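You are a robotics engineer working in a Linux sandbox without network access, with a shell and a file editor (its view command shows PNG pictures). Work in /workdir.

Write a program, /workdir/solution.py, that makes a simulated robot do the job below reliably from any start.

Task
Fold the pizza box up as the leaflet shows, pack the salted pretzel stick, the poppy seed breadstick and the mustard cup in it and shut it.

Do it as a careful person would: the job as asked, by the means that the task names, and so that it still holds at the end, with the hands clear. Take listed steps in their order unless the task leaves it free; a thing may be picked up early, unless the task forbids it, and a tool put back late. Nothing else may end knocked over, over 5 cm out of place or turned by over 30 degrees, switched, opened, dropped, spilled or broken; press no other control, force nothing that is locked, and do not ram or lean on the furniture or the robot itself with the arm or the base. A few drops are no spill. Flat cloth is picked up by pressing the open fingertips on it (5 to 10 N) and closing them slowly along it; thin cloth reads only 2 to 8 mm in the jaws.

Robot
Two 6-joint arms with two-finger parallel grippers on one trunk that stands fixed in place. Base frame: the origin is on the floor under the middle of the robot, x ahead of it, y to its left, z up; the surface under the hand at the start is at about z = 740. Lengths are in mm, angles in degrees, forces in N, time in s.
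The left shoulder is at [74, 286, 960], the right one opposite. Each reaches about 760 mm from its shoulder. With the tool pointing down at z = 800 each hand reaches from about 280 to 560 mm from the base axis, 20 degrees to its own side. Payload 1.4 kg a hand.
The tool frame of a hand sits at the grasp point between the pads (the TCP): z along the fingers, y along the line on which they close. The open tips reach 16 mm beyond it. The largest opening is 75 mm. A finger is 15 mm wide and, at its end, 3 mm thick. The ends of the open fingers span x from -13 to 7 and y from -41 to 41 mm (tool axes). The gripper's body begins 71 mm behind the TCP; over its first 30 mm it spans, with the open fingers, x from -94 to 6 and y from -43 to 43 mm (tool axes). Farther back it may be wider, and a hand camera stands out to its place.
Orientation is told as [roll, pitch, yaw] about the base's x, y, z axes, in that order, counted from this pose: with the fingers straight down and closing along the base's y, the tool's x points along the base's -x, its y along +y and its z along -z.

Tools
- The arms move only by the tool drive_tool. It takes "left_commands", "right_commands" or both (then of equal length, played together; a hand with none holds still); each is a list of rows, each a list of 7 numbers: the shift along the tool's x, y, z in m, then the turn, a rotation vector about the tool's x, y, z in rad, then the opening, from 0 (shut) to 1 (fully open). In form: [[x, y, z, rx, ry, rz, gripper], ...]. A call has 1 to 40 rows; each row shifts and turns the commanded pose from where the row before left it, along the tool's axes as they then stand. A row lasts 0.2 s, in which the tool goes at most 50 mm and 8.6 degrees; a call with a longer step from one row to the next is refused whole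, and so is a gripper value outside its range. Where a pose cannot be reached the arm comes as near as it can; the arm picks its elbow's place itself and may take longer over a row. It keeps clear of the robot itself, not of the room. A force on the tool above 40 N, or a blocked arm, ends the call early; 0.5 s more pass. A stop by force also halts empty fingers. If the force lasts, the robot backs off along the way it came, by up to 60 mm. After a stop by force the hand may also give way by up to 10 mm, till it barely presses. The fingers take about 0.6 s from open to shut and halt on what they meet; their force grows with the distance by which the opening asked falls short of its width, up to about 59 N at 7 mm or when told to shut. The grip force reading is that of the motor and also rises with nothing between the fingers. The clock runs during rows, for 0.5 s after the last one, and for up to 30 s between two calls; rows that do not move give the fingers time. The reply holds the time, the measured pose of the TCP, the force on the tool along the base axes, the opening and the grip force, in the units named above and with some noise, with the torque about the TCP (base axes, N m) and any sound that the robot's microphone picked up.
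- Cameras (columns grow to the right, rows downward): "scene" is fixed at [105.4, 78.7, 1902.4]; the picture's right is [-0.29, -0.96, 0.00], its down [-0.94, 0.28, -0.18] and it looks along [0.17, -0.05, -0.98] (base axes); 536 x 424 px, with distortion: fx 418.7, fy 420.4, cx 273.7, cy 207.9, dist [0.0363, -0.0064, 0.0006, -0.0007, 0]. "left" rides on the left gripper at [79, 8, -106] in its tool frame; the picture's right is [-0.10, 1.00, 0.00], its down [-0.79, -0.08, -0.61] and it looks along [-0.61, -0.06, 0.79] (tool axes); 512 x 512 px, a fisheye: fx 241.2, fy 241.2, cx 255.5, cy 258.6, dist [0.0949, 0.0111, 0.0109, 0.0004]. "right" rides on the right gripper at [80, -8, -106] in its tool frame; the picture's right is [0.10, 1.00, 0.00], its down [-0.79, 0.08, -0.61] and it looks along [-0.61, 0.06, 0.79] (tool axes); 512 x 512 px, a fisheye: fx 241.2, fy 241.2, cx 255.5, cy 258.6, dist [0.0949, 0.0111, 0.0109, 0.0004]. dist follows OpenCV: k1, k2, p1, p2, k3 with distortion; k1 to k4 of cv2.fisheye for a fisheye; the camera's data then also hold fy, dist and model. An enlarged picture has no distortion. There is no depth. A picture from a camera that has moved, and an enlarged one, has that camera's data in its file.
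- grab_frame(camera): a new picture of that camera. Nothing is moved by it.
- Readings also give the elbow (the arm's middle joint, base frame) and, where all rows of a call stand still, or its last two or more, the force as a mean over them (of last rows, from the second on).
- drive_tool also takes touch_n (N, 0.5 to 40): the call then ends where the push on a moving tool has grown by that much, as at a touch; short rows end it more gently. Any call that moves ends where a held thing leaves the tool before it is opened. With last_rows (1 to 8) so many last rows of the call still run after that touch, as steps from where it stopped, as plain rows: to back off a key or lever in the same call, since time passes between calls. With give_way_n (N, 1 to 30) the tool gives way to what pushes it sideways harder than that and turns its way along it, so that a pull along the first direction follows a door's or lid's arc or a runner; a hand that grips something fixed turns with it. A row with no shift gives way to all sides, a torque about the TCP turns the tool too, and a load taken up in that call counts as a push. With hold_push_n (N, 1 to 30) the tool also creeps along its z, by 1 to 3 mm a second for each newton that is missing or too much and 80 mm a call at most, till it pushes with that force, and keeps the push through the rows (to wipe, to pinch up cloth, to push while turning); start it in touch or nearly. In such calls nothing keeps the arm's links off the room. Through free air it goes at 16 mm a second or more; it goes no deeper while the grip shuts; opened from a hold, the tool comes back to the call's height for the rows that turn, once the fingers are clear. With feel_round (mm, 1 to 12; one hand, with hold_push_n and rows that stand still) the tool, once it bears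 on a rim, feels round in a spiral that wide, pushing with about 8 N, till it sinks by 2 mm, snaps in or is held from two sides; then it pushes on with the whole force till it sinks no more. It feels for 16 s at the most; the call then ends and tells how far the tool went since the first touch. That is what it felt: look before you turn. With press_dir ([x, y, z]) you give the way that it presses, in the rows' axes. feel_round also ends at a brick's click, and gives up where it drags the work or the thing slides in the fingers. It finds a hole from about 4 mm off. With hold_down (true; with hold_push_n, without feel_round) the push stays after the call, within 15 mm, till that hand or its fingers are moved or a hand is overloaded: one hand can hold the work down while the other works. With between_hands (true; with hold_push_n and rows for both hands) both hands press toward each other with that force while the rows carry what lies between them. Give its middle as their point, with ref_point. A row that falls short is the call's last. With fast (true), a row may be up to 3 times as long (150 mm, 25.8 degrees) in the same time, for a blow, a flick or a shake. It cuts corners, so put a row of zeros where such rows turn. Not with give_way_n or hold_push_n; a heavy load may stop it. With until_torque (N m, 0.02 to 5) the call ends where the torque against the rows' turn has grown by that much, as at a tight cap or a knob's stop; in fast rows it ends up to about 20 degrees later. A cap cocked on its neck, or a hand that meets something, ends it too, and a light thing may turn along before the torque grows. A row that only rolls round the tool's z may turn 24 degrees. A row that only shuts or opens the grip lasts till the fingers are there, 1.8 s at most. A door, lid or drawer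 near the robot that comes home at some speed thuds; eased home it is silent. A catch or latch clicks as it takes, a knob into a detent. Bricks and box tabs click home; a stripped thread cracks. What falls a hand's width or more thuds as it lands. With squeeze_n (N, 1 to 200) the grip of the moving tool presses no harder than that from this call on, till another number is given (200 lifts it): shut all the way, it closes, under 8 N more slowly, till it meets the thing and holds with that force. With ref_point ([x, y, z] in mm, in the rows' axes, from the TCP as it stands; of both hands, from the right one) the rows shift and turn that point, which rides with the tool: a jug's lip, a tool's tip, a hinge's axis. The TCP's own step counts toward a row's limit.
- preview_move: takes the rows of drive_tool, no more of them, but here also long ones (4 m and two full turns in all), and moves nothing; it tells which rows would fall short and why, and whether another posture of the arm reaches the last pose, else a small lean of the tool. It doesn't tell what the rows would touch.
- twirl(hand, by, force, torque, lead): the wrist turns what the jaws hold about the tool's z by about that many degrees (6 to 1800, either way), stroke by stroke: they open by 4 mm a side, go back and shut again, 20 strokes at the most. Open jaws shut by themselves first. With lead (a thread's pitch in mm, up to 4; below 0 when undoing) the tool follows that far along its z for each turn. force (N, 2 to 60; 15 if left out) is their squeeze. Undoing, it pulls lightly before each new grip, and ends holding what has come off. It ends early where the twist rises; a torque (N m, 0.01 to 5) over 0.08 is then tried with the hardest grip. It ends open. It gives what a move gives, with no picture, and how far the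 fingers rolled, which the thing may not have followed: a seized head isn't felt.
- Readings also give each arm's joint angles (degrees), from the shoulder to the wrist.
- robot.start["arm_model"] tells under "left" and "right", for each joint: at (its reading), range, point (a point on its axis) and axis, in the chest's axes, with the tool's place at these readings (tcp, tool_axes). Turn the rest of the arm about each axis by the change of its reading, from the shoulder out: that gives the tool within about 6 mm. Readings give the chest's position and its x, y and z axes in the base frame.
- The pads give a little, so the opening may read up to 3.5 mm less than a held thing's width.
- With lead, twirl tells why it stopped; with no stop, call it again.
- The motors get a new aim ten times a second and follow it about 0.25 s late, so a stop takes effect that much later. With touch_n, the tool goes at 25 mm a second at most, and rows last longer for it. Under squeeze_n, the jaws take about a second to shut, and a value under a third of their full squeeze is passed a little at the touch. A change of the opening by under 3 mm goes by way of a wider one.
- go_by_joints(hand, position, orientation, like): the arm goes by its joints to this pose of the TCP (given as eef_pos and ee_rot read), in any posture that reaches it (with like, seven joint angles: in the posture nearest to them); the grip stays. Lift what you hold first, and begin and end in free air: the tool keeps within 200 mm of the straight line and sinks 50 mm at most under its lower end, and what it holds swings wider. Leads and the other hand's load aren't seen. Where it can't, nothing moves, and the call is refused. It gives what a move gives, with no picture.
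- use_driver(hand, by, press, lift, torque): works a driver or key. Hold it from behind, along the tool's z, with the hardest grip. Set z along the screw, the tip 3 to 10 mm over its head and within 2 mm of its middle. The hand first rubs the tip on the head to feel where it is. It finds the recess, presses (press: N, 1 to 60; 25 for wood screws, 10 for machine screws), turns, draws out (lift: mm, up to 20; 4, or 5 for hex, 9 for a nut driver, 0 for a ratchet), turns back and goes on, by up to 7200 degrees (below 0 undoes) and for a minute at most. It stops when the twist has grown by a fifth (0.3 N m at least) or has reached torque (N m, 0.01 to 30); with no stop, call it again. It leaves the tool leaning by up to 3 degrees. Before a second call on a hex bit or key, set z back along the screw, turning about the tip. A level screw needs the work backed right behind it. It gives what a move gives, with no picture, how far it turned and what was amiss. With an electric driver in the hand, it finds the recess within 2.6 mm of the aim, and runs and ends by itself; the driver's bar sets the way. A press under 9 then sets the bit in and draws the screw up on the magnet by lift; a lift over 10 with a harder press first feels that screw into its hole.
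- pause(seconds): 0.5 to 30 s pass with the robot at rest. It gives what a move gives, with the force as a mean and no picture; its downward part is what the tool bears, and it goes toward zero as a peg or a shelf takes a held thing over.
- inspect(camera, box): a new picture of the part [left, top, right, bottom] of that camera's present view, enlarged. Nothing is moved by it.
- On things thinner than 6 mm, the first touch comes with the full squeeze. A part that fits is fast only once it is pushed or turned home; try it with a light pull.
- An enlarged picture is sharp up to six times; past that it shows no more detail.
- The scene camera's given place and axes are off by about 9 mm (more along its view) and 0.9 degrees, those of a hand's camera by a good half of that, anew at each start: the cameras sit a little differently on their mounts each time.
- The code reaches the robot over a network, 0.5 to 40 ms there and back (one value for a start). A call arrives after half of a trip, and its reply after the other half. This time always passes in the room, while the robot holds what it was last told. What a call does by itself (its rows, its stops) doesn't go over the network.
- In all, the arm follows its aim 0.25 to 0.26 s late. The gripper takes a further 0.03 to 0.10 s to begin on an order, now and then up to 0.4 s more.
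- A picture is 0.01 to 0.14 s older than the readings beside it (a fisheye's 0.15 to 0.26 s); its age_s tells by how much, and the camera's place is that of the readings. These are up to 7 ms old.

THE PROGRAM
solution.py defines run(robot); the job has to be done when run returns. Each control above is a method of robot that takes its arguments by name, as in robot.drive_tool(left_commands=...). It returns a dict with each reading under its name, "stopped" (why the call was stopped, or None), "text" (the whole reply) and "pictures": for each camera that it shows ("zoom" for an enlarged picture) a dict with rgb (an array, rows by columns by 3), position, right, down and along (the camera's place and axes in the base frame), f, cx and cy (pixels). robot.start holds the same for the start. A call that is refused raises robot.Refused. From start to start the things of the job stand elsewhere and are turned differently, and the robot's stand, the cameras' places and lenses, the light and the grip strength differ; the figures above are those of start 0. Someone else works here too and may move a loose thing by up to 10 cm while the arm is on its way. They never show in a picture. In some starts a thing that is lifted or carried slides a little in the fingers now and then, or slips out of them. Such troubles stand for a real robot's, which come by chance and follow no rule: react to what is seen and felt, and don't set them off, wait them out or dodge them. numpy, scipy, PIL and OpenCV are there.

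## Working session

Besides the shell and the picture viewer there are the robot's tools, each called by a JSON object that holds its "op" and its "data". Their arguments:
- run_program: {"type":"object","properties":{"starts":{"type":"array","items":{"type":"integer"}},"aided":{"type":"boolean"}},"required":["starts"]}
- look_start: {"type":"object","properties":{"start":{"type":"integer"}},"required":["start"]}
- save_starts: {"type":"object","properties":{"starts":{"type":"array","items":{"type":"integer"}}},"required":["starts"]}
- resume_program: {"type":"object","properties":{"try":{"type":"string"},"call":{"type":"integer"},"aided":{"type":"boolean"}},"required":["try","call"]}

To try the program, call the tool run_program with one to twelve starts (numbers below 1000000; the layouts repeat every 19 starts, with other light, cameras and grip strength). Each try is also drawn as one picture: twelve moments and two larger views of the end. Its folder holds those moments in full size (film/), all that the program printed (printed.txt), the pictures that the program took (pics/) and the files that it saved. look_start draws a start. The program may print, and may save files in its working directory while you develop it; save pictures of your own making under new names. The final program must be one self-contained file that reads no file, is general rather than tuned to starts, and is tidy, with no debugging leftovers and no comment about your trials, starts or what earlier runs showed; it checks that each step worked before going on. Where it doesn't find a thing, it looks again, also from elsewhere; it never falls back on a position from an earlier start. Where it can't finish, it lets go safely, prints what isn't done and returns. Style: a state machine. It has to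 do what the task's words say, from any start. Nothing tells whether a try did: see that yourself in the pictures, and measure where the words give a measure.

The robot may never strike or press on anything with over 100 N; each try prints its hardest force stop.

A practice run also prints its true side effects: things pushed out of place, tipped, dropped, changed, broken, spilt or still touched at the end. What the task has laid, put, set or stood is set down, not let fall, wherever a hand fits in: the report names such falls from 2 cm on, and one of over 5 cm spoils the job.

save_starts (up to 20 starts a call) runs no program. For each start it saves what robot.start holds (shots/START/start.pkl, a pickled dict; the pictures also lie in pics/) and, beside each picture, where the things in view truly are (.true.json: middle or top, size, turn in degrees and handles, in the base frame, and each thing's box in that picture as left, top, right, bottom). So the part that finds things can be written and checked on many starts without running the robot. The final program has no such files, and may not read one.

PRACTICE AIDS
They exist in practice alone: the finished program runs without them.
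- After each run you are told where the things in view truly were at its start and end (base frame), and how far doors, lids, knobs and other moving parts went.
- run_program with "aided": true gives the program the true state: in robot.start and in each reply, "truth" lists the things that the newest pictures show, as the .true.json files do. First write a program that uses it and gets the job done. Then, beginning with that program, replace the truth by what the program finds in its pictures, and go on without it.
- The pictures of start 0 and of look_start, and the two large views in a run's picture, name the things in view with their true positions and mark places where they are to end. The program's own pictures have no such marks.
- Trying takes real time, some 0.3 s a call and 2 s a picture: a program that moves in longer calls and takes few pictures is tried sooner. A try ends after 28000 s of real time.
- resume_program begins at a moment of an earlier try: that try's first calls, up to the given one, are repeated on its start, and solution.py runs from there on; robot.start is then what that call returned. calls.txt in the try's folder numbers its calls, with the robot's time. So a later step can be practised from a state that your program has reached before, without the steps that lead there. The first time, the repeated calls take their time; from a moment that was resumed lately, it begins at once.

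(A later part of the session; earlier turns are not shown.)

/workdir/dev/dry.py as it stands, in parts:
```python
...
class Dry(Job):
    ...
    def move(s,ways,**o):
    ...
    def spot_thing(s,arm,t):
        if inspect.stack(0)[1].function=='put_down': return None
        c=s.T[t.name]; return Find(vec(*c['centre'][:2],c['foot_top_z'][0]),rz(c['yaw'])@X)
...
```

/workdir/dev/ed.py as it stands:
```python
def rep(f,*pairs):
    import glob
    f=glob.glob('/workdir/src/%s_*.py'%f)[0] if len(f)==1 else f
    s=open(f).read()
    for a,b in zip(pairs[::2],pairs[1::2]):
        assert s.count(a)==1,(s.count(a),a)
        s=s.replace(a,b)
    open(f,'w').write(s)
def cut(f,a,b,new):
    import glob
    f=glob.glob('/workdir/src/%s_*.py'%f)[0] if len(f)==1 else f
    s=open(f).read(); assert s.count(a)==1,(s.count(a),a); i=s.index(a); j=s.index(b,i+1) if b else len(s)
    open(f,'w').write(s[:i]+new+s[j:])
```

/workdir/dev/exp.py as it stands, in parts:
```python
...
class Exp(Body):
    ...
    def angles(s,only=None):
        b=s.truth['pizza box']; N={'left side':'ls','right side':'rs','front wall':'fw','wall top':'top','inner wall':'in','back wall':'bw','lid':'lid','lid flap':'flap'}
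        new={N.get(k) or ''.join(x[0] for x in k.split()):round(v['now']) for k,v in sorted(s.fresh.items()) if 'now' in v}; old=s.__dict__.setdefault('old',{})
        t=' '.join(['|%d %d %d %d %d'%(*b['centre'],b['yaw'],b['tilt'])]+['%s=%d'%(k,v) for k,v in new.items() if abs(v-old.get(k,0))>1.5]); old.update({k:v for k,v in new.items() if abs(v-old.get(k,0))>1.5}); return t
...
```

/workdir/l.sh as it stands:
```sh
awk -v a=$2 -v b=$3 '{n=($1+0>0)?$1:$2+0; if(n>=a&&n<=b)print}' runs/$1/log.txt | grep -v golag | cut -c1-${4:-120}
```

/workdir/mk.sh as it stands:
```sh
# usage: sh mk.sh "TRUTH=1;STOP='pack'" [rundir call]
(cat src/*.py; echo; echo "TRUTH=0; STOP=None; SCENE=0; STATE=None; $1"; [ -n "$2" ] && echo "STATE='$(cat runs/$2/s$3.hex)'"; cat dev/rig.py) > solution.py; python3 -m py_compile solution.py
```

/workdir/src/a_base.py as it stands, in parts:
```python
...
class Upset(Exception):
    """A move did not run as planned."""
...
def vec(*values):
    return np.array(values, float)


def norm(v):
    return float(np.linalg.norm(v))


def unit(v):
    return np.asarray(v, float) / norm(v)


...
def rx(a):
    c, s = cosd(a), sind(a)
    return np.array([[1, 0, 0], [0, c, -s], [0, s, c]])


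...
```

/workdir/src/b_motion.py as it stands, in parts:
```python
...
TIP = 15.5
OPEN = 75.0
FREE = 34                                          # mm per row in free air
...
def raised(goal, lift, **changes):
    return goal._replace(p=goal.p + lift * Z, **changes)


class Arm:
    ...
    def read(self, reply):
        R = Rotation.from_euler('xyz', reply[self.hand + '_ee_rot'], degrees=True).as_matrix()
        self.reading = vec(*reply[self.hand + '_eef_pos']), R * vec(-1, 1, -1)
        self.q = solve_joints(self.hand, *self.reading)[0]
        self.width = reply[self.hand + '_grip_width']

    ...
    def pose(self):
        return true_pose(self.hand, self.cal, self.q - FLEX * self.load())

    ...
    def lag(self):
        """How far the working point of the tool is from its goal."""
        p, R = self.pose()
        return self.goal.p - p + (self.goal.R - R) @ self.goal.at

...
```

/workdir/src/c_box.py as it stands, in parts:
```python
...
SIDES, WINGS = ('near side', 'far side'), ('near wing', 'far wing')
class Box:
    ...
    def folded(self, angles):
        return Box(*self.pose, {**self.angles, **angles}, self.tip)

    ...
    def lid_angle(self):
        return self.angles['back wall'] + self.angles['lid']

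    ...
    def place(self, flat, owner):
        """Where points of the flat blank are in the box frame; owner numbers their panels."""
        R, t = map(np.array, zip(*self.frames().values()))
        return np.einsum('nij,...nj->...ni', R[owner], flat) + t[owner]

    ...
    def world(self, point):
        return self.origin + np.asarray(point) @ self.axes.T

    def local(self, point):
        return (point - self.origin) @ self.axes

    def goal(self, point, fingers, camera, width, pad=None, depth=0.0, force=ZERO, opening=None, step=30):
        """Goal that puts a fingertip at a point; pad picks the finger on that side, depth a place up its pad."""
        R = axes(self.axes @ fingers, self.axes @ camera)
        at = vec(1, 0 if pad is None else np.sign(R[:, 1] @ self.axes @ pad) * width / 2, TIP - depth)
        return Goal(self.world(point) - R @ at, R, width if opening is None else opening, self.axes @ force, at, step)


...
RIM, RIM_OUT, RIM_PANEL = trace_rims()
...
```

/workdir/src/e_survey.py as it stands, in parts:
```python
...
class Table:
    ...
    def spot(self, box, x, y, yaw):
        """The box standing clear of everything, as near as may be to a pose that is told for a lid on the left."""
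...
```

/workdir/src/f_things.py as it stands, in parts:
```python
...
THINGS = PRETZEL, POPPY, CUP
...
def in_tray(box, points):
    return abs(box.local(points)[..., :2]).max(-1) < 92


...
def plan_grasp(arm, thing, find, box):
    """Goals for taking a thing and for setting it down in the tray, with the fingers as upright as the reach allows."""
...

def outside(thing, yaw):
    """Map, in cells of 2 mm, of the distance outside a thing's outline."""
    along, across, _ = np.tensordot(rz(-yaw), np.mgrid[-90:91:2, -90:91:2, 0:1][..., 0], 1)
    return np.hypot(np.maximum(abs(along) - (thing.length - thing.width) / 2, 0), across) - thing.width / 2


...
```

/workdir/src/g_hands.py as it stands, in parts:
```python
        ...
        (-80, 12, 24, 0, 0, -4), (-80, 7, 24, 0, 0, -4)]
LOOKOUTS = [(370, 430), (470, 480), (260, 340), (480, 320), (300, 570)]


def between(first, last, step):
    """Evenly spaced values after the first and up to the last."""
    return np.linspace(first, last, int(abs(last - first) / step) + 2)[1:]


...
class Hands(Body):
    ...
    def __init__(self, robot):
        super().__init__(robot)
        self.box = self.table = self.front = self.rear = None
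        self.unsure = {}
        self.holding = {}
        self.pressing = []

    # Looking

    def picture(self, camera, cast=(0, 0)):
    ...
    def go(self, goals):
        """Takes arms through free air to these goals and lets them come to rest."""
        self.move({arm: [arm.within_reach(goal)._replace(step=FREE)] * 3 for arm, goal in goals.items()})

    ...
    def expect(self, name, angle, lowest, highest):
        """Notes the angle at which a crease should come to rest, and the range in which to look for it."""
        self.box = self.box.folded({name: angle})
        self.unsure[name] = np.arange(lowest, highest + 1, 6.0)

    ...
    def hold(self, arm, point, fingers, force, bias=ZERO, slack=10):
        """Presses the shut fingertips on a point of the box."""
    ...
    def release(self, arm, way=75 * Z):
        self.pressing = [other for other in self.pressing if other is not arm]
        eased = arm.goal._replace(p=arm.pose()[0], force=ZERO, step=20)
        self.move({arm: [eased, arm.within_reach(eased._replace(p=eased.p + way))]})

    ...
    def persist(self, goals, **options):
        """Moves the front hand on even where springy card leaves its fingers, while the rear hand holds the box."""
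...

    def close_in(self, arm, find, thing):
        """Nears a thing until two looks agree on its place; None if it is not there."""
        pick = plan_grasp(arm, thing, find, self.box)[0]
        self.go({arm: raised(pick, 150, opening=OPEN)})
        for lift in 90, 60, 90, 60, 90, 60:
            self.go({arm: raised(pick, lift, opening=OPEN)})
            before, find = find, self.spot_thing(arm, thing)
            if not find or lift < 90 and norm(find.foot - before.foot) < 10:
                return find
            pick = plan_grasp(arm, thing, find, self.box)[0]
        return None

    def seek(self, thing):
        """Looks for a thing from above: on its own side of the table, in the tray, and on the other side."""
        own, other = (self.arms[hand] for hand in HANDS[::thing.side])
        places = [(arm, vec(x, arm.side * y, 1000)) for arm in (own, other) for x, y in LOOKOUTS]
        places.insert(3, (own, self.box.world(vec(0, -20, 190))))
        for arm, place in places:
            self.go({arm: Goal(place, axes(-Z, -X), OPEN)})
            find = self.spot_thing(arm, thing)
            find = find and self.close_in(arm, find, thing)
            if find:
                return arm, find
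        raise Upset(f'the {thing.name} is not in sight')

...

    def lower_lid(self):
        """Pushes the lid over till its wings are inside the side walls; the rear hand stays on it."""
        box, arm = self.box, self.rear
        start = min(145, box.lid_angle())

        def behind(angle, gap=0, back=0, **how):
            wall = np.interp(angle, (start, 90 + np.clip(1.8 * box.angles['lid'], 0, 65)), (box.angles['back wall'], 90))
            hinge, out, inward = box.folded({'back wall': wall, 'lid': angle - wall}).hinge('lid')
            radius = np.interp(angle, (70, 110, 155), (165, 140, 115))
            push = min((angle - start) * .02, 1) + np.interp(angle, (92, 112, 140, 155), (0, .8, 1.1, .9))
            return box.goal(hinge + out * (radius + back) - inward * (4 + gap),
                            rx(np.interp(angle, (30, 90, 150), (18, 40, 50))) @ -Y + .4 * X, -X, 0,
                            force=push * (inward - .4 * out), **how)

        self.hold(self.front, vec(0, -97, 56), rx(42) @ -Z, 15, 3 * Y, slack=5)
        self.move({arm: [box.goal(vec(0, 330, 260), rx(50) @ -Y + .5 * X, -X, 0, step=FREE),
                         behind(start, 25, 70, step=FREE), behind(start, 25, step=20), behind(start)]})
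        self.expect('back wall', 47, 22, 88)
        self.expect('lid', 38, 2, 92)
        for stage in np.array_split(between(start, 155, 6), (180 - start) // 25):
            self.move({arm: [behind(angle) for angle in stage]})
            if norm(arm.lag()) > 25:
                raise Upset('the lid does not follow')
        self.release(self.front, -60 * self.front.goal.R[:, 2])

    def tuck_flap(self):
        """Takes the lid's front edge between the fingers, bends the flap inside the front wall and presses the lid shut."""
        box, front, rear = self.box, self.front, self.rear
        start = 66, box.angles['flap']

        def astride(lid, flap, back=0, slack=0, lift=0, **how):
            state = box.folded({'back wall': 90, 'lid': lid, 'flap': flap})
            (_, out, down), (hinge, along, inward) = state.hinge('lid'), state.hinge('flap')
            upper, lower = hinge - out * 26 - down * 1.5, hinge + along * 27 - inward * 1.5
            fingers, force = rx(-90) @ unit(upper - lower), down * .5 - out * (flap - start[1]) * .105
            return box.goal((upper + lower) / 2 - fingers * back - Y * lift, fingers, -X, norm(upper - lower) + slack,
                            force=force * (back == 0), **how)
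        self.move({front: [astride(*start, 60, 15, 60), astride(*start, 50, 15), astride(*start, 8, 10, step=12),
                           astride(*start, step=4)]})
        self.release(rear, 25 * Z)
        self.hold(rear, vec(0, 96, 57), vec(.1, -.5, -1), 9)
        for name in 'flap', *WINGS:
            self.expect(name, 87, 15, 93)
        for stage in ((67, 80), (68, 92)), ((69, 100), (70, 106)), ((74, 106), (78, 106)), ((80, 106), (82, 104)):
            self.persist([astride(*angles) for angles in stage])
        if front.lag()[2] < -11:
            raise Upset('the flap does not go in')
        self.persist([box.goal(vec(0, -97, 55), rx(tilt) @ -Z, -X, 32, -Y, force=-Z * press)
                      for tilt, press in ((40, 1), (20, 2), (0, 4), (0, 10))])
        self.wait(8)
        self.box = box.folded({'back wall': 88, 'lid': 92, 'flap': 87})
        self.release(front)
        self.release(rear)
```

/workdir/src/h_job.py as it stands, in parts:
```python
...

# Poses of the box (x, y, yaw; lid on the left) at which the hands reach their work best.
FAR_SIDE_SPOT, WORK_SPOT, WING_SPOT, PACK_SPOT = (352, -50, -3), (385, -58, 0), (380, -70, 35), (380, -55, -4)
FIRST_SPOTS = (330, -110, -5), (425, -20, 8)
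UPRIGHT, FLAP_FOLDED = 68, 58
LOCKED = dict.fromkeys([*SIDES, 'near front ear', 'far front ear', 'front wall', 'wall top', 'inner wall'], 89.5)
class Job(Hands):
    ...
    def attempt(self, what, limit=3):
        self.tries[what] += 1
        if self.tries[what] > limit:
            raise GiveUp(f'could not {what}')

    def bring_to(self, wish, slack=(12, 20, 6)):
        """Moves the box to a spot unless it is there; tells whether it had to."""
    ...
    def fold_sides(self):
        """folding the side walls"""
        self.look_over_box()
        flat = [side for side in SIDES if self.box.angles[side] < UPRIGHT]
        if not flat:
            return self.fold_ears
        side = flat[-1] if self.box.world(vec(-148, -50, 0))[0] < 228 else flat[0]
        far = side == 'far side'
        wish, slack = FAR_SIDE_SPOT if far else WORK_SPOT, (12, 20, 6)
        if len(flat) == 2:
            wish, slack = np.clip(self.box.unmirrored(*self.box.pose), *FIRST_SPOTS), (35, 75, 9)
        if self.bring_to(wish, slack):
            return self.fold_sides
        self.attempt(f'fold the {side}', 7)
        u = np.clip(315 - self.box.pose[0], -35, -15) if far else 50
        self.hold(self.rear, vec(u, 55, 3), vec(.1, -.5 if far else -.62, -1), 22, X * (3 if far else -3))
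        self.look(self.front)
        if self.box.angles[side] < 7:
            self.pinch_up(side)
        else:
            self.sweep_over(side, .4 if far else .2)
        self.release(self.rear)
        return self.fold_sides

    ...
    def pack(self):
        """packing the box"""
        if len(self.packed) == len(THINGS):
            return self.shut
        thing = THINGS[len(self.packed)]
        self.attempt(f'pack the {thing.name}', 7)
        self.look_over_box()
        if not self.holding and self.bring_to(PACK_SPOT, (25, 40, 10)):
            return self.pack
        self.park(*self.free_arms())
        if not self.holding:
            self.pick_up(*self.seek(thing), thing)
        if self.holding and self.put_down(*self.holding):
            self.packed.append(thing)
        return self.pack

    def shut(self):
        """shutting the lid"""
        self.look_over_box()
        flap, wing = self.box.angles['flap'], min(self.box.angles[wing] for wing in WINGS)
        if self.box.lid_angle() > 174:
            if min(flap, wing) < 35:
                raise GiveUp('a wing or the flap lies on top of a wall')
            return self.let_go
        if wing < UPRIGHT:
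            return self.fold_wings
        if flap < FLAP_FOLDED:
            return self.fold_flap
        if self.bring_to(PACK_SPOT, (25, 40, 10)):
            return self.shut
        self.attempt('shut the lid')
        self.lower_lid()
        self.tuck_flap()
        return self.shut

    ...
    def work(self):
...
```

```bash
cd /workdir && cat > e.py <<'EOF'
exec(open('dev/ed.py').read())
rep('f','''def outside(thing, yaw):''','''def in_the_way(box, pick):
    """How many of the box's rim points an open hand would meet as it comes down on a thing beside the box."""
    x, y, z = ((box.world(box.place(RIM, RIM_PANEL)) - pick.p) @ pick.R).T
    up = TIP - z
    met = (-x < np.minimum(12 + .84 * up, 102)) & (x < np.where(up > 90, 110, 14)) & (abs(y) < np.minimum(47 + up / 3, 72))
    return 0 if in_tray(box, pick.p) else met.sum()


def outside(thing, yaw):''')
rep('g','''LOOKOUTS = [(370, 430), (470, 480), (260, 340), (480, 320), (300, 570)]
''','''LOOKOUTS = [(370, 430), (470, 480), (260, 340), (480, 320), (300, 570)]
# Poses of the box (x, y, yaw; lid on the left) at which the hands reach their work best.
FAR_SIDE_SPOT, WORK_SPOT, WING_SPOT, PACK_SPOT = (352, -50, -3), (385, -58, 0), (380, -70, 35), (380, -55, -4)
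FIRST_SPOTS = (330, -110, -5), (425, -20, 8)
SPARE_SPOTS = [(x, y, yaw) for x in (380, 340, 420) for yaw in (-4, 14) for y in (-55, -120, 10, -180)]
''','''        self.pressing = []

    # Looking''','''        self.pressing = []
        self.pack_spot = PACK_SPOT

    # Looking''')
cut('g','    def close_in(','    def seek(','''    def need_room(self, pick):
        """Breaks off if the box is in the way of a pick and would be less so at another spot."""
        if in_the_way(self.box, pick):
            best = min(SPARE_SPOTS, key=lambda wish: in_the_way(self.table.spot(self.box, *wish), pick))
            if best != self.pack_spot:
                self.pack_spot = best
                raise Upset('the box is in the way')

    def close_in(self, arm, find, thing):
        """Nears a thing until two looks agree on its place; None if it is not there."""
        for lifts in (150, 90), (60,), (90,), (60,), (90,), (60,):
            pick = plan_grasp(arm, thing, find, self.box)[0]
            self.need_room(pick)
            for lift in lifts:
                self.go({arm: raised(pick, lift, opening=OPEN)})
            before, find = find, self.spot_thing(arm, thing)
            if not find or lift < 90 and norm(find.foot - before.foot) < 10:
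                return find
        return None

''')
rep('g','''        raise Upset(f'the {thing.name} is not in sight')''','''        self.need_room(self.box.goal(vec(0, 290, 0), -Z, -X, OPEN))
        raise Upset(f'the {thing.name} is not in sight')''')
rep('g','''    def tuck_flap(self):''','''    def raise_back_wall(self):
        """Pushes the back wall upright under a lid that is already creased; the rear hand stays on the wall's top."""
        box, arm, start = self.box, self.rear, self.box.angles['back wall']

        def behind(angle, gap=0, lift=0, press=0, **how):
            hinge, out, inward = box.folded({'back wall': angle}).hinge('lid')
            return box.goal(hinge + out * 6 - inward * (4 + gap) + lift * Z, vec(.1, -.8, -1), -X, 0,
                            force=inward * min((angle - start) * .1, 3) - Z * press, **how)

        self.move({arm: [behind(start, 90, 110, step=FREE), behind(start, 20, step=20), behind(start, step=5)]})
        self.move({arm: [*map(behind, between(start, 90, 5)), behind(90, press=3)]})
        if norm(arm.lag()) > 10:
            raise Upset('the back wall does not follow')
        self.pressing.append(arm)

    def tuck_flap(self):''')
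rep('g','''        self.hold(self.front, vec(0, -97, 56), rx(42) @ -Z, 15, 3 * Y, slack=5)
''','','''        self.expect('back wall', 47, 22, 88)
        self.expect('lid', 38, 2, 92)
''','','''                raise Upset('the lid does not follow')
        self.release(self.front, -60 * self.front.goal.R[:, 2])
''','''                raise Upset('the lid does not follow')
''','''    def lower_lid(self):
        """Pushes the lid over till its wings are inside the side walls; the rear hand stays on it."""
        box, arm = self.box, self.rear
        start = min(145, box.lid_angle())
''','''    def lower_lid(self):
        """Brings the lid over till its wings are inside the side walls, while the front hand holds the tray."""
        box = self.box
        self.hold(self.front, vec(0, -97, 56), rx(42) @ -Z, 15, 3 * Y, slack=5)
        self.expect('back wall', 47, 10, 88)
        self.expect('lid', 38, 2, 92)
        if box.angles['lid'] < 25:
            self.crease_lid(box)
        else:
            self.raise_back_wall(box)
        self.release(self.front, -60 * self.front.goal.R[:, 2])

    def crease_lid(self, box):
        """Pushes the lid from behind; the rear hand stays on it."""
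        arm, start = self.rear, box.lid_angle()
''','''    def raise_back_wall(self):''','''    def raise_back_wall(self, box):''','''        box, arm, start = self.box, self.rear, self.box.angles['back wall']

        def behind(angle, gap=0, lift=0, press=0''','''        arm, start = self.rear, box.angles['back wall']

        def behind(angle, gap=0, lift=0, press=0''')
cut('g','''        start = 66, box.angles['flap']''','''        if front.lag()[2] < -11''','''        first, folded = 46 if rear in self.pressing else 66, box.angles['flap']

        def astride(lid, flap=folded, back=0, slack=0, lift=0, **how):
            state = box.folded({'back wall': 90, 'lid': lid, 'flap': flap})
            (_, out, down), (hinge, along, inward) = state.hinge('lid'), state.hinge('flap')
            upper = hinge - out * 26 - down * 1.5
            lower = hinge + along * np.interp(flap, (90, 106), (31, 27)) - inward * 1.5
            fingers, force = rx(-90) @ unit(upper - lower), down * .5 - out * (flap - folded) * .105
            return box.goal((upper + lower) / 2 - fingers * back - Y * lift, fingers, -X, norm(upper - lower) + slack,
                            force=force * (back == 0), **how)

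        self.move({front: [astride(first, folded, 60, 15, 60), astride(first, folded, 50, 15),
                           astride(first, folded, 8, 10, step=12), astride(66, folded, 4, 6, step=8), astride(66, step=4)]})
        if rear not in self.pressing:
            self.release(rear, 25 * Z)
            self.hold(rear, vec(0, 97.5, 57), vec(.1, -.5, -1), 8)
        for name in 'flap', *WINGS:
            self.expect(name, 87, 15, 93)
        for stage in TUCK:
            self.persist([astride(*angles) for angles in stage])
''')
rep('g','''LOOKOUTS =''','''# The angles of the lid and of the flap while the flap is tucked in.
TUCK = [(68,), (69, 80), (69, 92)], [(70, 100), (70, 106)], [(74, 106), (78, 106)], [(80, 106), (82, 104)]
LOOKOUTS =''')
cut('h','# Poses of the box','UPRIGHT, FLAP','')
rep('h','''        u = np.clip(315 - self.box.pose[0], -35, -15) if far else 50
        self.hold(self.rear, vec(u, 55, 3), vec(.1, -.5 if far else -.62, -1), 22, X * (3 if far else -3))''',
'''        u = np.clip(45 + .75 * (self.table.edge - self.box.pose[0]), -30, 20) if far else 50
        self.hold(self.rear, vec(u, 55, 3), vec(.1, -.62, -1), 22, X * (3 if far else -3))''',
'''        if len(self.packed) == len(THINGS):''','''        self.expect('back wall', self.box.angles['back wall'], 10, 46)
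        if len(self.packed) == len(THINGS):''',
'''        if not self.holding and self.bring_to(PACK_SPOT, (25, 40, 10)):''','''        if not self.holding and self.bring_to(self.pack_spot, (25, 40, 10)):''',
'''            self.packed.append(thing)
''','''            self.packed.append(thing)
            self.pack_spot = PACK_SPOT
''','''        if flap < FLAP_FOLDED:
            return self.fold_flap''','''        if flap < FLAP_FOLDED - 12:
            return self.fold_flap''',"self.attempt('shut the lid')","self.attempt('shut the lid', 4)")
EOF
cp -r src src_087; python3 e.py && python3 dev/dry.py 2>&1 | grep -v "{}" | grep -v "{'sight_from .': ([^)]*)}"; head -3 runs/087_start43/log.txt | tail -1 | rev | cut -c1-80 | rev; ls runs/087_start43/*.hex | tr '\n' ' ' | sed 's/runs.087_start43.//g'
```

```text
s115.hex s135.hex s150.hex s171.hex s192.hex s214.hex s236.hex s258.hex s279.hex s300.hex s321.hex s342.hex s347.hex s362.hex s393.hex s424.hex s429.hex s449.hex s476.hex s541.hex s571.hex s577.hex s594.hex s609.hex s617.hex s632.hex s642.hex s678.hex s712.hex s748.hex s784.hex s80.hex s828.hex s95.hex bash: rev: command not found
bash: rev: command not found
```

```bash
cd /workdir && cat > t.py <<'EOF'
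import sys; sys.argv=['x']
exec(open('/workdir/dev/dry.py').read())
real=in_the_way
for n in range(19):
    L=[]
    def in_the_way(b,p):
        r=real(b,p); L.append(int(r)); return r
    d=Dry(n); d.work(); print(n,L[:12],[(np.round(d.box.local(vec(*d.T[t.name]['centre']))[:2]).tolist()) for t in THINGS])
EOF
python3 t.py; sed -n 3p runs/087_start43/log.txt | grep -o '\]\] [0-9]* '; sh mk.sh "SCENE=1;STOP='fold_ears'" 087_start43 150
```

```text
0 [0, 0, 0, 0, 0, 0] [[136.0, -379.0], [67.0, -388.0], [-131.0, 468.0]]
1 [0, 0, 0, 0, 0, 0] [[26.0, -421.0], [50.0, -487.0], [12.0, 445.0]]
2 [0, 0, 0, 0, 0, 0] [[42.0, -280.0], [84.0, -336.0], [92.0, 525.0]]
3 [0, 0, 0, 0, 0, 0] [[1.0, -435.0], [-6.0, -365.0], [-111.0, 489.0]]
4 [0, 0, 0, 0, 0, 0] [[80.0, -464.0], [41.0, -404.0], [63.0, 412.0]]
5 [0, 0, 0, 0, 0, 0] [[145.0, -381.0], [123.0, -314.0], [106.0, 539.0]]
6 [0, 0, 0, 0, 0, 0] [[94.0, -405.0], [69.0, -340.0], [69.0, 444.0]]
7 [0, 0, 0, 0, 0, 0] [[-96.0, 589.0], [-161.0, 561.0], [-73.0, -217.0]]
8 [0, 0, 0, 0, 0, 0] [[90.0, -306.0], [72.0, -374.0], [144.0, 458.0]]
9 [0, 0, 0, 0, 0, 0] [[43.0, -374.0], [104.0, -342.0], [-90.0, 447.0]]
10 [0, 0, 0, 0, 0, 0] [[172.0, -377.0], [235.0, -346.0], [49.0, 454.0]]
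11 [0, 0, 0, 0, 0, 0] [[38.0, -360.0], [88.0, -311.0], [154.0, 586.0]]
12 [0, 0, 0, 0, 0, 0] [[-41.0, -335.0], [18.0, -374.0], [-183.0, 464.0]]
13 [0, 0, 0, 0, 0, 0] [[123.0, -380.0], [158.0, -440.0], [181.0, 444.0]]
14 [0, 0, 0, 0, 0, 0] [[-63.0, -436.0], [-22.0, -378.0], [-12.0, 441.0]]
15 [0, 0, 0, 0, 0, 0] [[59.0, 552.0], [77.0, 486.0], [21.0, -277.0]]
16 [0, 0, 0, 0, 0, 0] [[175.0, -268.0], [128.0, -320.0], [154.0, 563.0]]
17 [0, 0, 0, 0, 0, 0] [[-114.0, 580.0], [-75.0, 522.0], [-17.0, -223.0]]
18 [0, 0, 0, 0, 0, 0] [[196.0, -390.0], [224.0, -326.0], [130.0, 525.0]]
]] 305 
```

{"op": "resume_program", "data": {"try": "087_start43", "call": 150, "aided": true}}

```text
start 43: the program ran to its end; ended at 265 s after 65 calls; force stops 0; side effects: none; picture: runs/088_start43/film.png
truly, at the start (base frame, mm): pizza box middle [478.0, -25.0, 741.0], turned -26.0 degrees; salted pretzel stick middle [498.0, -445.0, 766.0], turned -164.0 degrees; pizza box inside top [479.0, -23.0, 743.0], turned -26.0 degrees; poppy seed breadstick middle [481.0, -377.0, 766.0], turned -169.0 degrees; mustard cup middle [523.0, 475.0, 755.0], turned 107.0 degrees; pizza box left front ear middle [313.0, -86.0, 741.0], turned to -0.0 degrees (shut 90.0, open 0.0); pizza box left side middle [369.0, 29.0, 741.0], turned to 0.0 degrees (shut 90.0, open 0.0); pizza box inner wall middle [397.0, -191.0, 741.0], turned to 0.0 degrees (shut 90.0, open 0.0); pizza box wall top middle [410.0, -165.0, 741.0], turned to -0.0 degrees (shut 90.0, open 0.0); pizza box front wall middle [423.0, -139.0, 741.0], turned to -0.0 degrees (shut 90.0, open 0.0); pizza box left back ear middle [425.0, 143.0, 741.0], turned to 0.0 degrees (shut 90.0, open 0.0); pizza box right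 front ear middle [532.0, -193.0, 741.0], turned to -0.0 degrees (shut 90.0, open 0.0); pizza box back wall middle [534.0, 89.0, 741.0], turned to -0.0 degrees (shut 90.0, open 0.0); pizza box left lid wing middle [489.0, 251.0, 741.0], turned to 0.0 degrees (shut 90.0, open 0.0); pizza box right side middle [588.0, -79.0, 741.0], turned to 0.0 degrees (shut 90.0, open 0.0); white serving board middle [489.0, -411.0, 746.0], turned 104.0 degrees
truly, at the end (base frame, mm): pizza box middle [338.0, -54.0, 741.0], turned -4.0 degrees; salted pretzel stick middle [498.0, -445.0, 766.0], turned -164.0 degrees; pizza box inside top [338.0, -52.0, 743.0], turned -4.0 degrees; poppy seed breadstick middle [481.0, -377.0, 766.0], turned -169.0 degrees; mustard cup middle [523.0, 475.0, 755.0], turned 107.0 degrees; pizza box wall top middle [326.0, -209.0, 742.0], turned to -0.0 degrees (shut 90.0, open 0.0); pizza box front wall middle [329.0, -181.0, 742.0], turned to 0.0 degrees (shut 90.0, open 0.0); pizza box back wall middle [347.0, 73.0, 742.0], turned to 0.1 degrees (shut 90.0, open 0.0); pizza box inner wall middle [324.0, -238.0, 742.0], turned to -0.0 degrees (shut 90.0, open 0.0); pizza box right front ear middle [430.0, -188.0, 767.0], turned to -0.9 degrees (shut 90.0, open 0.0); pizza box right back ear middle [448.0, 65.0, 767.0], turned to -0.9 degrees (shut 90.0, open 0.0); pizza box left front ear middle [227.0, -173.0, 767.0], turned to -1.1 degrees (shut 90.0, open 0.0); pizza box left back ear middle [246.0, 80.0, 766.0], turned to -1.1 degrees (shut 90.0, open 0.0); pizza box lid middle [356.0, 195.0, 742.0], turned to -0.1 degrees (shut 90.0, open 0.0); pizza box right side middle [438.0, -61.0, 767.0], turned to 80.4 degrees (shut 90.0, open 0.0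); pizza box left side middle [237.0, -46.0, 767.0], turned to 79.8 degrees (shut 90.0, open 0.0)
truly, parts that move: pizza box left front ear turns from 90 (shut) to 0 (open) degrees: -0 at the start, -3.2 to -0 on the way, -1.1 at the end; pizza box left side turns from 90 (shut) to 0 (open) degrees: 0 at the start, 0 to 136.1 on the way, 79.8 at the end; pizza box inner wall turns from 90 (shut) to 0 (open) degrees: 0 at the start, 0 to 0 on the way, -0 at the end; pizza box wall top turns from 90 (shut) to 0 (open) degrees: -0 at the start, -0 to -0 on the way, -0 at the end; pizza box front wall turns from 90 (shut) to 0 (open) degrees: -0 at the start, -0 to 0.2 on the way, 0 at the end; pizza box left back ear turns from 90 (shut) to 0 (open) degrees: 0 at the start, -3.2 to 0.1 on the way, -1.1 at the end; pizza box right front ear turns from 90 (shut) to 0 (open) degrees: -0 at the start, -4.7 to 0.2 on the way, -0.9 at the end; pizza box back wall turns from 90 (shut) to 0 (open) degrees: -0 at the start, -0.5 to 0.2 on the way, 0.1 at the end
dict_values([4]) t 265 cpu 3 clicks 0
```

```bash
cd /workdir && sh l.sh 088_start43 140 225 170; sh mk.sh "SCENE=1" 087_start44 587
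```

```text
 look 155 [352.5 -50.5 -2.9] ERR [14.4 2.1 1.1] ns+3 | ns=80 box=(338, -53, -4, 0)
 157 hold l(9 56 8) L(1 -1 -5) F(3 -2 -26)23 w0.0 
 look 159 [355.2 -50.5 -3.3] ERR [17.2 2.7 0.6] | 
 161 pinch_up r(72 -55 7) L(0 0 -4) F(-6 -1 -18)21 w74.7 H23 
 163 pinch_up r(74 -55 6) L(-2 0 -3) F(-6 0 -18)19 w72.0 H24 
 165 pinch_up r(75 -55 8) L(8 0 -2) F(-2 -1 -19)18 w50.0 H23 fs=7
 168 pinch_up r(74 -53 63) L(0 -2 0) F(0 0 -1)7 w75.0 H23 
 170 release l(7 56 84) L(-1 0 -1) F(0 -1 -1)3 w0.0 
 look 175 [353.2 -50.1 -2.8] fs=8 ERR [15.1 3.3 1.1] ns+3 | 
 177 hold l(6 57 8) L(3 -2 -5) F(3 -2 -26)23 w0.0 
 look 179 [354.8 -50.4 -3.3] ERR [16.8 3. 0.6] | 
 181 pinch_up r(72 -56 7) L(0 1 -4) F(-6 0 -18)20 w74.5 H22 
 183 pinch_up r(73 -55 6) L(-1 0 -3) F(-6 0 -18)19 w73.3 H22 
 185 pinch_up r(80 -56 8) L(-4 1 -4) F(-3 0 -18)17 w63.2 H21 fs=37
 188 pinch_up r(73 -53 61) L(0 -2 2) F(0 0 0)8 w75.0 H24 fs=15
 190 release l(5 54 85) L(0 3 -3) F(0 0 -1)2 w0.0 
 look 195 [353.6 -50.2 -2.9] fs=16 ERR [15.5 3.2 1. ] ns+3 | 
 197 hold l(8 55 7) L(1 0 -4) F(4 -2 -26)25 w0.0 
 look 199 [355.4 -50.8 -3.3] ERR [17.4 2.8 0.6] | 
 201 sweep_ov r(143 -43 4) L(2 2 -2) F(-4 0 -2)12 w50.4 H24 
 203 sweep_ov r(113 -45 39) L(-8 7 -4) F(-6 1 0)10 w50.5 H24 fs=70
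 205 sweep_ov r(69 -45 31) L(0 0 0) F(-6 0 -4)8 w50.5 H25 ffe=-3 fs=136 fbe=-3
 208 sweep_ov r(112 -37 72) L(1 -1 1) F(0 0 0)3 w50.0 H24 ffe=-1 fs=80 fbe=-1
 210 release l(7 55 83) L(-1 0 -1) F(0 0 -1)3 w0.0 
 look 215 [353.3 -50.3 -3.1] fs=81 ERR [15.5 3.5 1. ] ns+3 | 
```

{"op": "resume_program", "data": {"try": "087_start44", "call": 587, "aided": true}}

```text
start 44: the program ran to its end; ended at 910 s after 178 calls; force stops 0; side effects: none; picture: runs/089_start44/film.png
truly, at the start (base frame, mm): pizza box middle [475.0, -68.0, 741.0], turned 11.0 degrees; salted pretzel stick middle [445.0, -466.0, 766.0], turned -161.0 degrees; pizza box inside top [475.0, -67.0, 743.0], turned 11.0 degrees; poppy seed breadstick middle [425.0, -399.0, 766.0], turned -166.0 degrees; mustard cup middle [480.0, 383.0, 755.0], turned 0.0 degrees; pizza box left back ear middle [330.0, 32.0, 741.0], turned to 0.0 degrees (shut 90.0, open 0.0); pizza box left lid wing middle [315.0, 157.0, 741.0], turned to 0.0 degrees (shut 90.0, open 0.0); pizza box left front ear middle [381.0, -218.0, 741.0], turned to -0.0 degrees (shut 90.0, open 0.0); pizza box left side middle [355.0, -93.0, 741.0], turned to 0.0 degrees (shut 90.0, open 0.0); pizza box back wall middle [450.0, 56.0, 741.0], turned to -0.0 degrees (shut 90.0, open 0.0); pizza box lid middle [425.0, 176.0, 741.0], turned to 0.0 degrees (shut 90.0, open 0.0); pizza box front wall middle [500.0, -193.0, 741.0], turned to -0.0 degrees (shut 90.0, open 0.0); pizza box wall top middle [506.0, -221.0, 741.0], turned to -0.0 degrees (shut 90.0, open 0.0); pizza box inner wall middle [512.0, -249.0, 741.0], turned to 0.0 degrees (shut 90.0, open 0.0); white serving board middle [435.0, -433.0, 746.0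], turned 107.0 degrees; pizza box lid flap middle [402.0, 291.0, 741.0], turned to 0.0 degrees (shut 90.0, open 0.0)
truly, at the end (base frame, mm): pizza box middle [392.0, -60.0, 741.0], turned -5.0 degrees; pizza box inside top [392.0, -59.0, 743.0], turned -5.0 degrees; white serving board middle [434.0, -432.0, 746.0], turned 107.0 degrees; pizza box wall top middle [383.0, -158.0, 793.0], turned to 83.0 degrees (shut 90.0, open 0.0); pizza box front wall middle [383.0, -162.0, 767.0], turned to 89.5 degrees (shut 90.0, open 0.0); pizza box inner wall middle [383.0, -155.0, 768.0], turned to 96.1 degrees (shut 90.0, open 0.0); pizza box lid flap middle [384.0, -150.0, 771.0], turned to 87.2 degrees (shut 90.0, open 0.0)
truly, parts that move: pizza box left back ear turns from 90 (shut) to 0 (open) degrees: 0 at the start, -3.9 to 153.3 on the way, 89.6 at the end; pizza box left lid wing turns from 90 (shut) to 0 (open) degrees: 0 at the start, 0 to 149.3 on the way, 88 at the end; pizza box left front ear turns from 90 (shut) to 0 (open) degrees: -0 at the start, -3.9 to 138.9 on the way, 89.6 at the end; pizza box left side turns from 90 (shut) to 0 (open) degrees: 0 at the start, 0 to 136.5 on the way, 89.3 at the end; pizza box back wall turns from 90 (shut) to 0 (open) degrees: -0 at the start, -3.3 to 90.5 on the way, 87.6 at the end; pizza box lid turns from 90 (shut) to 0 (open) degrees: 0 at the start, -2.2 to 92.6 on the way, 92.5 at the end; pizza box front wall turns from 90 (shut) to 0 (open) degrees: -0 at the start, -0 to 93.6 on the way, 89.5 at the end; pizza box wall top turns from 90 (shut) to 0 (open) degrees: -0 at the start, -0 to 96.3 on the way, 83 at the end
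UPSET 605 the box is in the way
UPSET 623 the box is not in sight
dict_values([5, 3]) t 910 cpu 21 clicks 2
```

```bash
cd /workdir && sh l.sh 089_start44 585 900 150; sh mk.sh "SCENE=1" 087_start44 751
```

```text
 look 592 [382.1 -58.4 -4.3] bw=27 ERR [-11.3 3.5 0.5] top+5 in-5 | nbe=90 nW=88 nfe=90 ns=89 bw=30 lid=-2 fw=90 top=84 in=95 flap=70 fbe=94 fW=89 fs=
 thing 597 mustard 0.92 (array([468.1, 389.1, 740. ]), 0) ([480.0, 383.0, 755.0], 0.0, 0)
 thing 602 mustard 0.95 (array([464.5, 390.5, 740. ]), 0) ([480.0, 383.0, 755.0], 0.0, 0)
 thing 605 mustard 0.83 (array([473.9, 331.2, 740. ]), 0) ([495.0, 290.0, 755.0], 3.0, 0)
UPSET 605 Upset('the box is in the way') seek
 607 recover l(53 450 60) L(-3 1 0) F(0 0 0)5 w74.9 
 609 release l(57 448 140) L(-4 3 0) F(0 1 0)7 w74.9 
 611 recover r(-117 -433 275) L(-1 0 0) F(0 0 0)1 w74.9 
 613 release r(-116 -433 274) L(-1 0 1) F(0 0 1)2 w74.9 
 look 618 [381.3 -57.4 -4.4] bw=28 ERR [-12.1 4.5 0.4] top+5 in-5 fbe+3 | 
 look 623 [381.3 -57.4 -4.4] ERR [-12.1 4.5 0.4] top+5 in-5 | 
UPSET 623 Lost('the box is not in sight') bring_to
 625 recover l(55 224 300) L(-2 1 2) F(0 0 1)7 w19.9 
 627 release l(60 222 299) L(-5 2 1) F(0 0 0)5 w19.9 
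 629 recover r(1 -139 158) L(0 0 0) F(0 0 0)1 w19.9 
 631 release r(1 -151 236) L(0 0 0) F(0 0 0)5 w19.9 
 look 639 [383.4 -59.1 -4.5] bw=26 ERR [-10. 2.9 0.3] top+5 in-5 bw-3 | 
 look 644 [383.5 -57.3 -4.4] ERR [-9.8 4.7 0.4] top+5 in-5 bw-3 | 
 648 take_box r(4 -98 102) L(1 0 0) F(0 0 0)1 w49.9 
 650 grip r(5 -98 19) L(0 0 3) F(-1 0 2)1 w8.6 box=(393, -60, -5, 0)
 652 swing_bo r(4 -160 20) L(3 -1 2) F(0 0 -3)8 w8.6 box=(385, -121, -4, 0)
 654 leave_bo r(8 -96 23) L(-3 -2 -1) F(0 0 -1)3 w39.8 
 656 release r(10 -96 99) L(-2 0 0) F(0 0 0)2 w39.8 
 look 661 [374.6 -117.9 -3.5] bw=27 ERR [-10.4 3.1 0.6] top+6 in-6 | 
 thing 666 mustard 0.72 (array([478.4, 295.2, 740. ]), 0) ([495.0, 290.0, 755.0], 3.0, 0)
 thing 671 mustard 0.96 (array([479.2, 296. , 740. ]), 0) ([495.0, 290.0, 755.0], 3.0, 0)
 thing 674 mustard 0.94 (array([478.4, 296.6, 740. ]), 0) ([495.0, 290.0, 755.0], 3.0, 0)
 676 pick_up l(79 415 2) L(-2 4 2) F(0 1 0)3 w74.9 
 678 pick_up l(79 417 2) L(-1 3 3) F(0 1 1)3 w50.7 
 680 pick_up l(80 416 73) L(-3 4 1) F(0 1 0)8 w50.7 
 682 ferry l(-55 1 83) L(-1 1 4) F(0 0 1)8 w50.7 
 look 685 [374.1 -116.8 -3.4] ERR [-11.1 4. 0.8] top+6 in-6 fbe+3 | 
 687 put_down l(-57 2 3) L(1 0 5) F(0 0 1)4 w50.7 
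 689 open_and l(-57 2 3) L(1 0 4) F(0 0 1)2 w62.8 
 691 open_and l(-54 0 96) L(-1 2 1) F(0 0 1)1 w74.5 
 thing 692 mustard 0.92 (array([318.3, -113.9, 743. ]), 0) ([329.0, -117.0, 758.0], 20.0, 0)
 look 697 [374.6 -116.3 -3.4] bw=27 ERR [-10.7 4.7 0.7] top+6 in-6 | 
 look 702 [374.4 -115.9 -3.3] ERR [-11. 5. 0.8] top+6 in-6 | 
 706 take_box r(5 -98 101) L(0 0 1) F(0 0 1)3 w49.9 
 708 grip r(4 -99 18) L(1 1 4) F(-1 0 3)3 w8.6 in=97
 710 swing_bo r(4 -39 19) L(2 2 3) F(-1 0 -3)8 w8.6 box=(392, -61, -5, 0)
 712 leave_bo r(6 -97 21) L(-1 -1 1) F(0 0 1)3 w39.8 
 714 release r(7 -96 97) L(-1 -1 -1) F(0 0 -1)2 w39.8 
 look 719 [381. -57.3 -4.6] ERR [-11. 3.6 0.6] top+7 in-7 fbe+3 | 
 721 hold r(-2 -93 57) L(2 -4 -1) F(0 2 -15)15 w0.0 
 723 crease_l l(1 294 96) L(-1 2 1) F(-1 2 1)7 w0.0 H16 
 725 crease_l l(2 240 165) L(-2 2 1) F(-2 2 1)6 w0.0 H16 bw=50 lid=1
 727 crease_l l(1 162 206) L(-1 3 0) F(-1 1 1)2 w0.0 H16 bw=71 lid=4
 729 crease_l l(2 84 198) L(-2 4 2) F(-1 1 1)4 w0.0 H16 bw=90 lid=8
 731 crease_l l(0 34 168) L(0 3 3) F(-1 1 0)8 w0.0 H15 lid=32
 733 crease_l l(-1 9 135) L(1 3 4) F(-1 1 0)4 w0.0 H16 lid=50
 735 crease_l l(-1 -1 100) L(1 0 5) F(0 1 -1)4 w0.0 H15 lid=68
 737 release r(-1 -132 101) L(0 -1 0) F(0 -1 1)3 w0.0 
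 739 tuck_fla r(-1 -75 111) L(1 1 4) F(0 0 1)2 w47.6 
 741 release l(-1 -5 124) L(-1 3 0) F(0 1 1)4 w0.0 
 743 hold l(1 95 58) L(-1 3 -1) F(0 0 -9)11 w0.0 
 745 tuck_fla r(-1 -73 101) L(1 1 2) F(0 2 0)2 w41.7 H11 lid=73 flap=86
 747 tuck_fla r(-1 -69 97) L(1 0 4) F(0 2 0)3 w34.7 H10 bw=86 lid=76 flap=99 fbe=92
 749 tuck_fla r(-2 -73 75) L(2 -2 2) F(0 2 0)5 w37.1 H10 lid=82 fbe=89
 751 tuck_fla r(-2 -73 65) L(2 -3 0) F(0 2 0)2 w35.1 H9 lid=85 flap=103
 753 tuck_fla r(0 -91 53) L(0 -6 2) F(0 -1 -8)12 w32.0 H9 bw=88 lid=93 flap=87
 756 release r(1 -89 129) L(0 -2 -1) F(0 0 -1)5 w32.0 H9 
 758 release l(2 96 130) L(-2 1 0) F(0 0 0)5 w0.0 
 look 763 [380.9 -56.7 -4.8] bw=86 lid=90 flap=75 nW=78 fW=61 ERR [-11.1 3.5 0.2] nW-10 lid-3 top+6 in-7 flap-12 fbe+7 fW-27 | 
```

{"op": "resume_program", "data": {"try": "087_start44", "call": 751, "aided": true}}

```text
start 44: the program ran to its end; ended at 953 s after 64 calls; force stops 0; side effects: none; picture: runs/090_start44/film.png
truly, at the start (base frame, mm): pizza box middle [475.0, -68.0, 741.0], turned 11.0 degrees; salted pretzel stick middle [445.0, -466.0, 766.0], turned -161.0 degrees; pizza box inside top [475.0, -67.0, 743.0], turned 11.0 degrees; poppy seed breadstick middle [425.0, -399.0, 766.0], turned -166.0 degrees; mustard cup middle [480.0, 383.0, 755.0], turned 0.0 degrees; pizza box left back ear middle [330.0, 32.0, 741.0], turned to 0.0 degrees (shut 90.0, open 0.0); pizza box left lid wing middle [315.0, 157.0, 741.0], turned to 0.0 degrees (shut 90.0, open 0.0); pizza box left front ear middle [381.0, -218.0, 741.0], turned to -0.0 degrees (shut 90.0, open 0.0); pizza box left side middle [355.0, -93.0, 741.0], turned to 0.0 degrees (shut 90.0, open 0.0); pizza box back wall middle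 [450.0, 56.0, 741.0], turned to -0.0 degrees (shut 90.0, open 0.0); pizza box lid middle [425.0, 176.0, 741.0], turned to 0.0 degrees (shut 90.0, open 0.0); pizza box front wall middle [500.0, -193.0, 741.0], turned to -0.0 degrees (shut 90.0, open 0.0); pizza box wall top middle [506.0, -221.0, 741.0], turned to -0.0 degrees (shut 90.0, open 0.0); pizza box inner wall middle [512.0, -249.0, 741.0], turned to 0.0 degrees (shut 90.0, open 0.0); white serving board middle [435.0, -433.0, 746.0], turned 107.0 degrees; pizza box lid flap middle [402.0, 291.0, 741.0], turned to 0.0 degrees (shut 90.0, open 0.0)
truly, at the end (base frame, mm): pizza box middle [392.0, -76.0, 741.0], turned -5.0 degrees; salted pretzel stick middle [440.0, -73.0, 757.0], turned -95.0 degrees; pizza box inside top [392.0, -74.0, 743.0], turned -5.0 degrees; poppy seed breadstick middle [391.0, -70.0, 757.0], turned -96.0 degrees; mustard cup middle [334.0, -68.0, 758.0], turned 20.0 degrees; white serving board middle [434.0, -432.0, 746.0], turned 107.0 degrees; pizza box wall top middle [384.0, -174.0, 793.0], turned to 84.1 degrees (shut 90.0, open 0.0); pizza box front wall middle [383.0, -178.0, 767.0], turned to 89.5 degrees (shut 90.0, open 0.0); pizza box inner wall middle [384.0, -171.0, 768.0], turned to 95.1 degrees (shut 90.0, open 0.0)
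truly, parts that move: pizza box left back ear turns from 90 (shut) to 0 (open) degrees: 0 at the start, 0 to 90.1 on the way, 90 at the end; pizza box left lid wing turns from 90 (shut) to 0 (open) degrees: 0 at the start, 0 to 88.1 on the way, 88 at the end; pizza box left front ear turns from 90 (shut) to 0 (open) degrees: -0 at the start, -0 to -0 on the way, -0 at the end; pizza box left side turns from 90 (shut) to 0 (open) degrees: 0 at the start, 0 to 89 on the way, 89 at the end; pizza box back wall turns from 90 (shut) to 0 (open) degrees: -0 at the start, -0 to 90.5 on the way, 51.4 at the end; pizza box lid turns from 90 (shut) to 0 (open) degrees: 0 at the start, -3.6 to 83.9 on the way, 50.6 at the end; pizza box front wall turns from 90 (shut) to 0 (open) degrees: -0 at the start, -0 to 90.5 on the way, 89.5 at the end; pizza box wall top turns from 90 (shut) to 0 (open) degrees: -0 at the start, -0 to 84.7 on the way, 84.1 at the end
UPSET 764 the right hand cannot reach [ 375. -141.  989.]
UPSET 787 the right hand cannot reach [ 375. -148.  989.]
Not done from shutting the lid on: could not finish shutting the lid.
UPSET 802 the box is not in sight
dict_values([3]) t 953 cpu 16 clicks 2
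```

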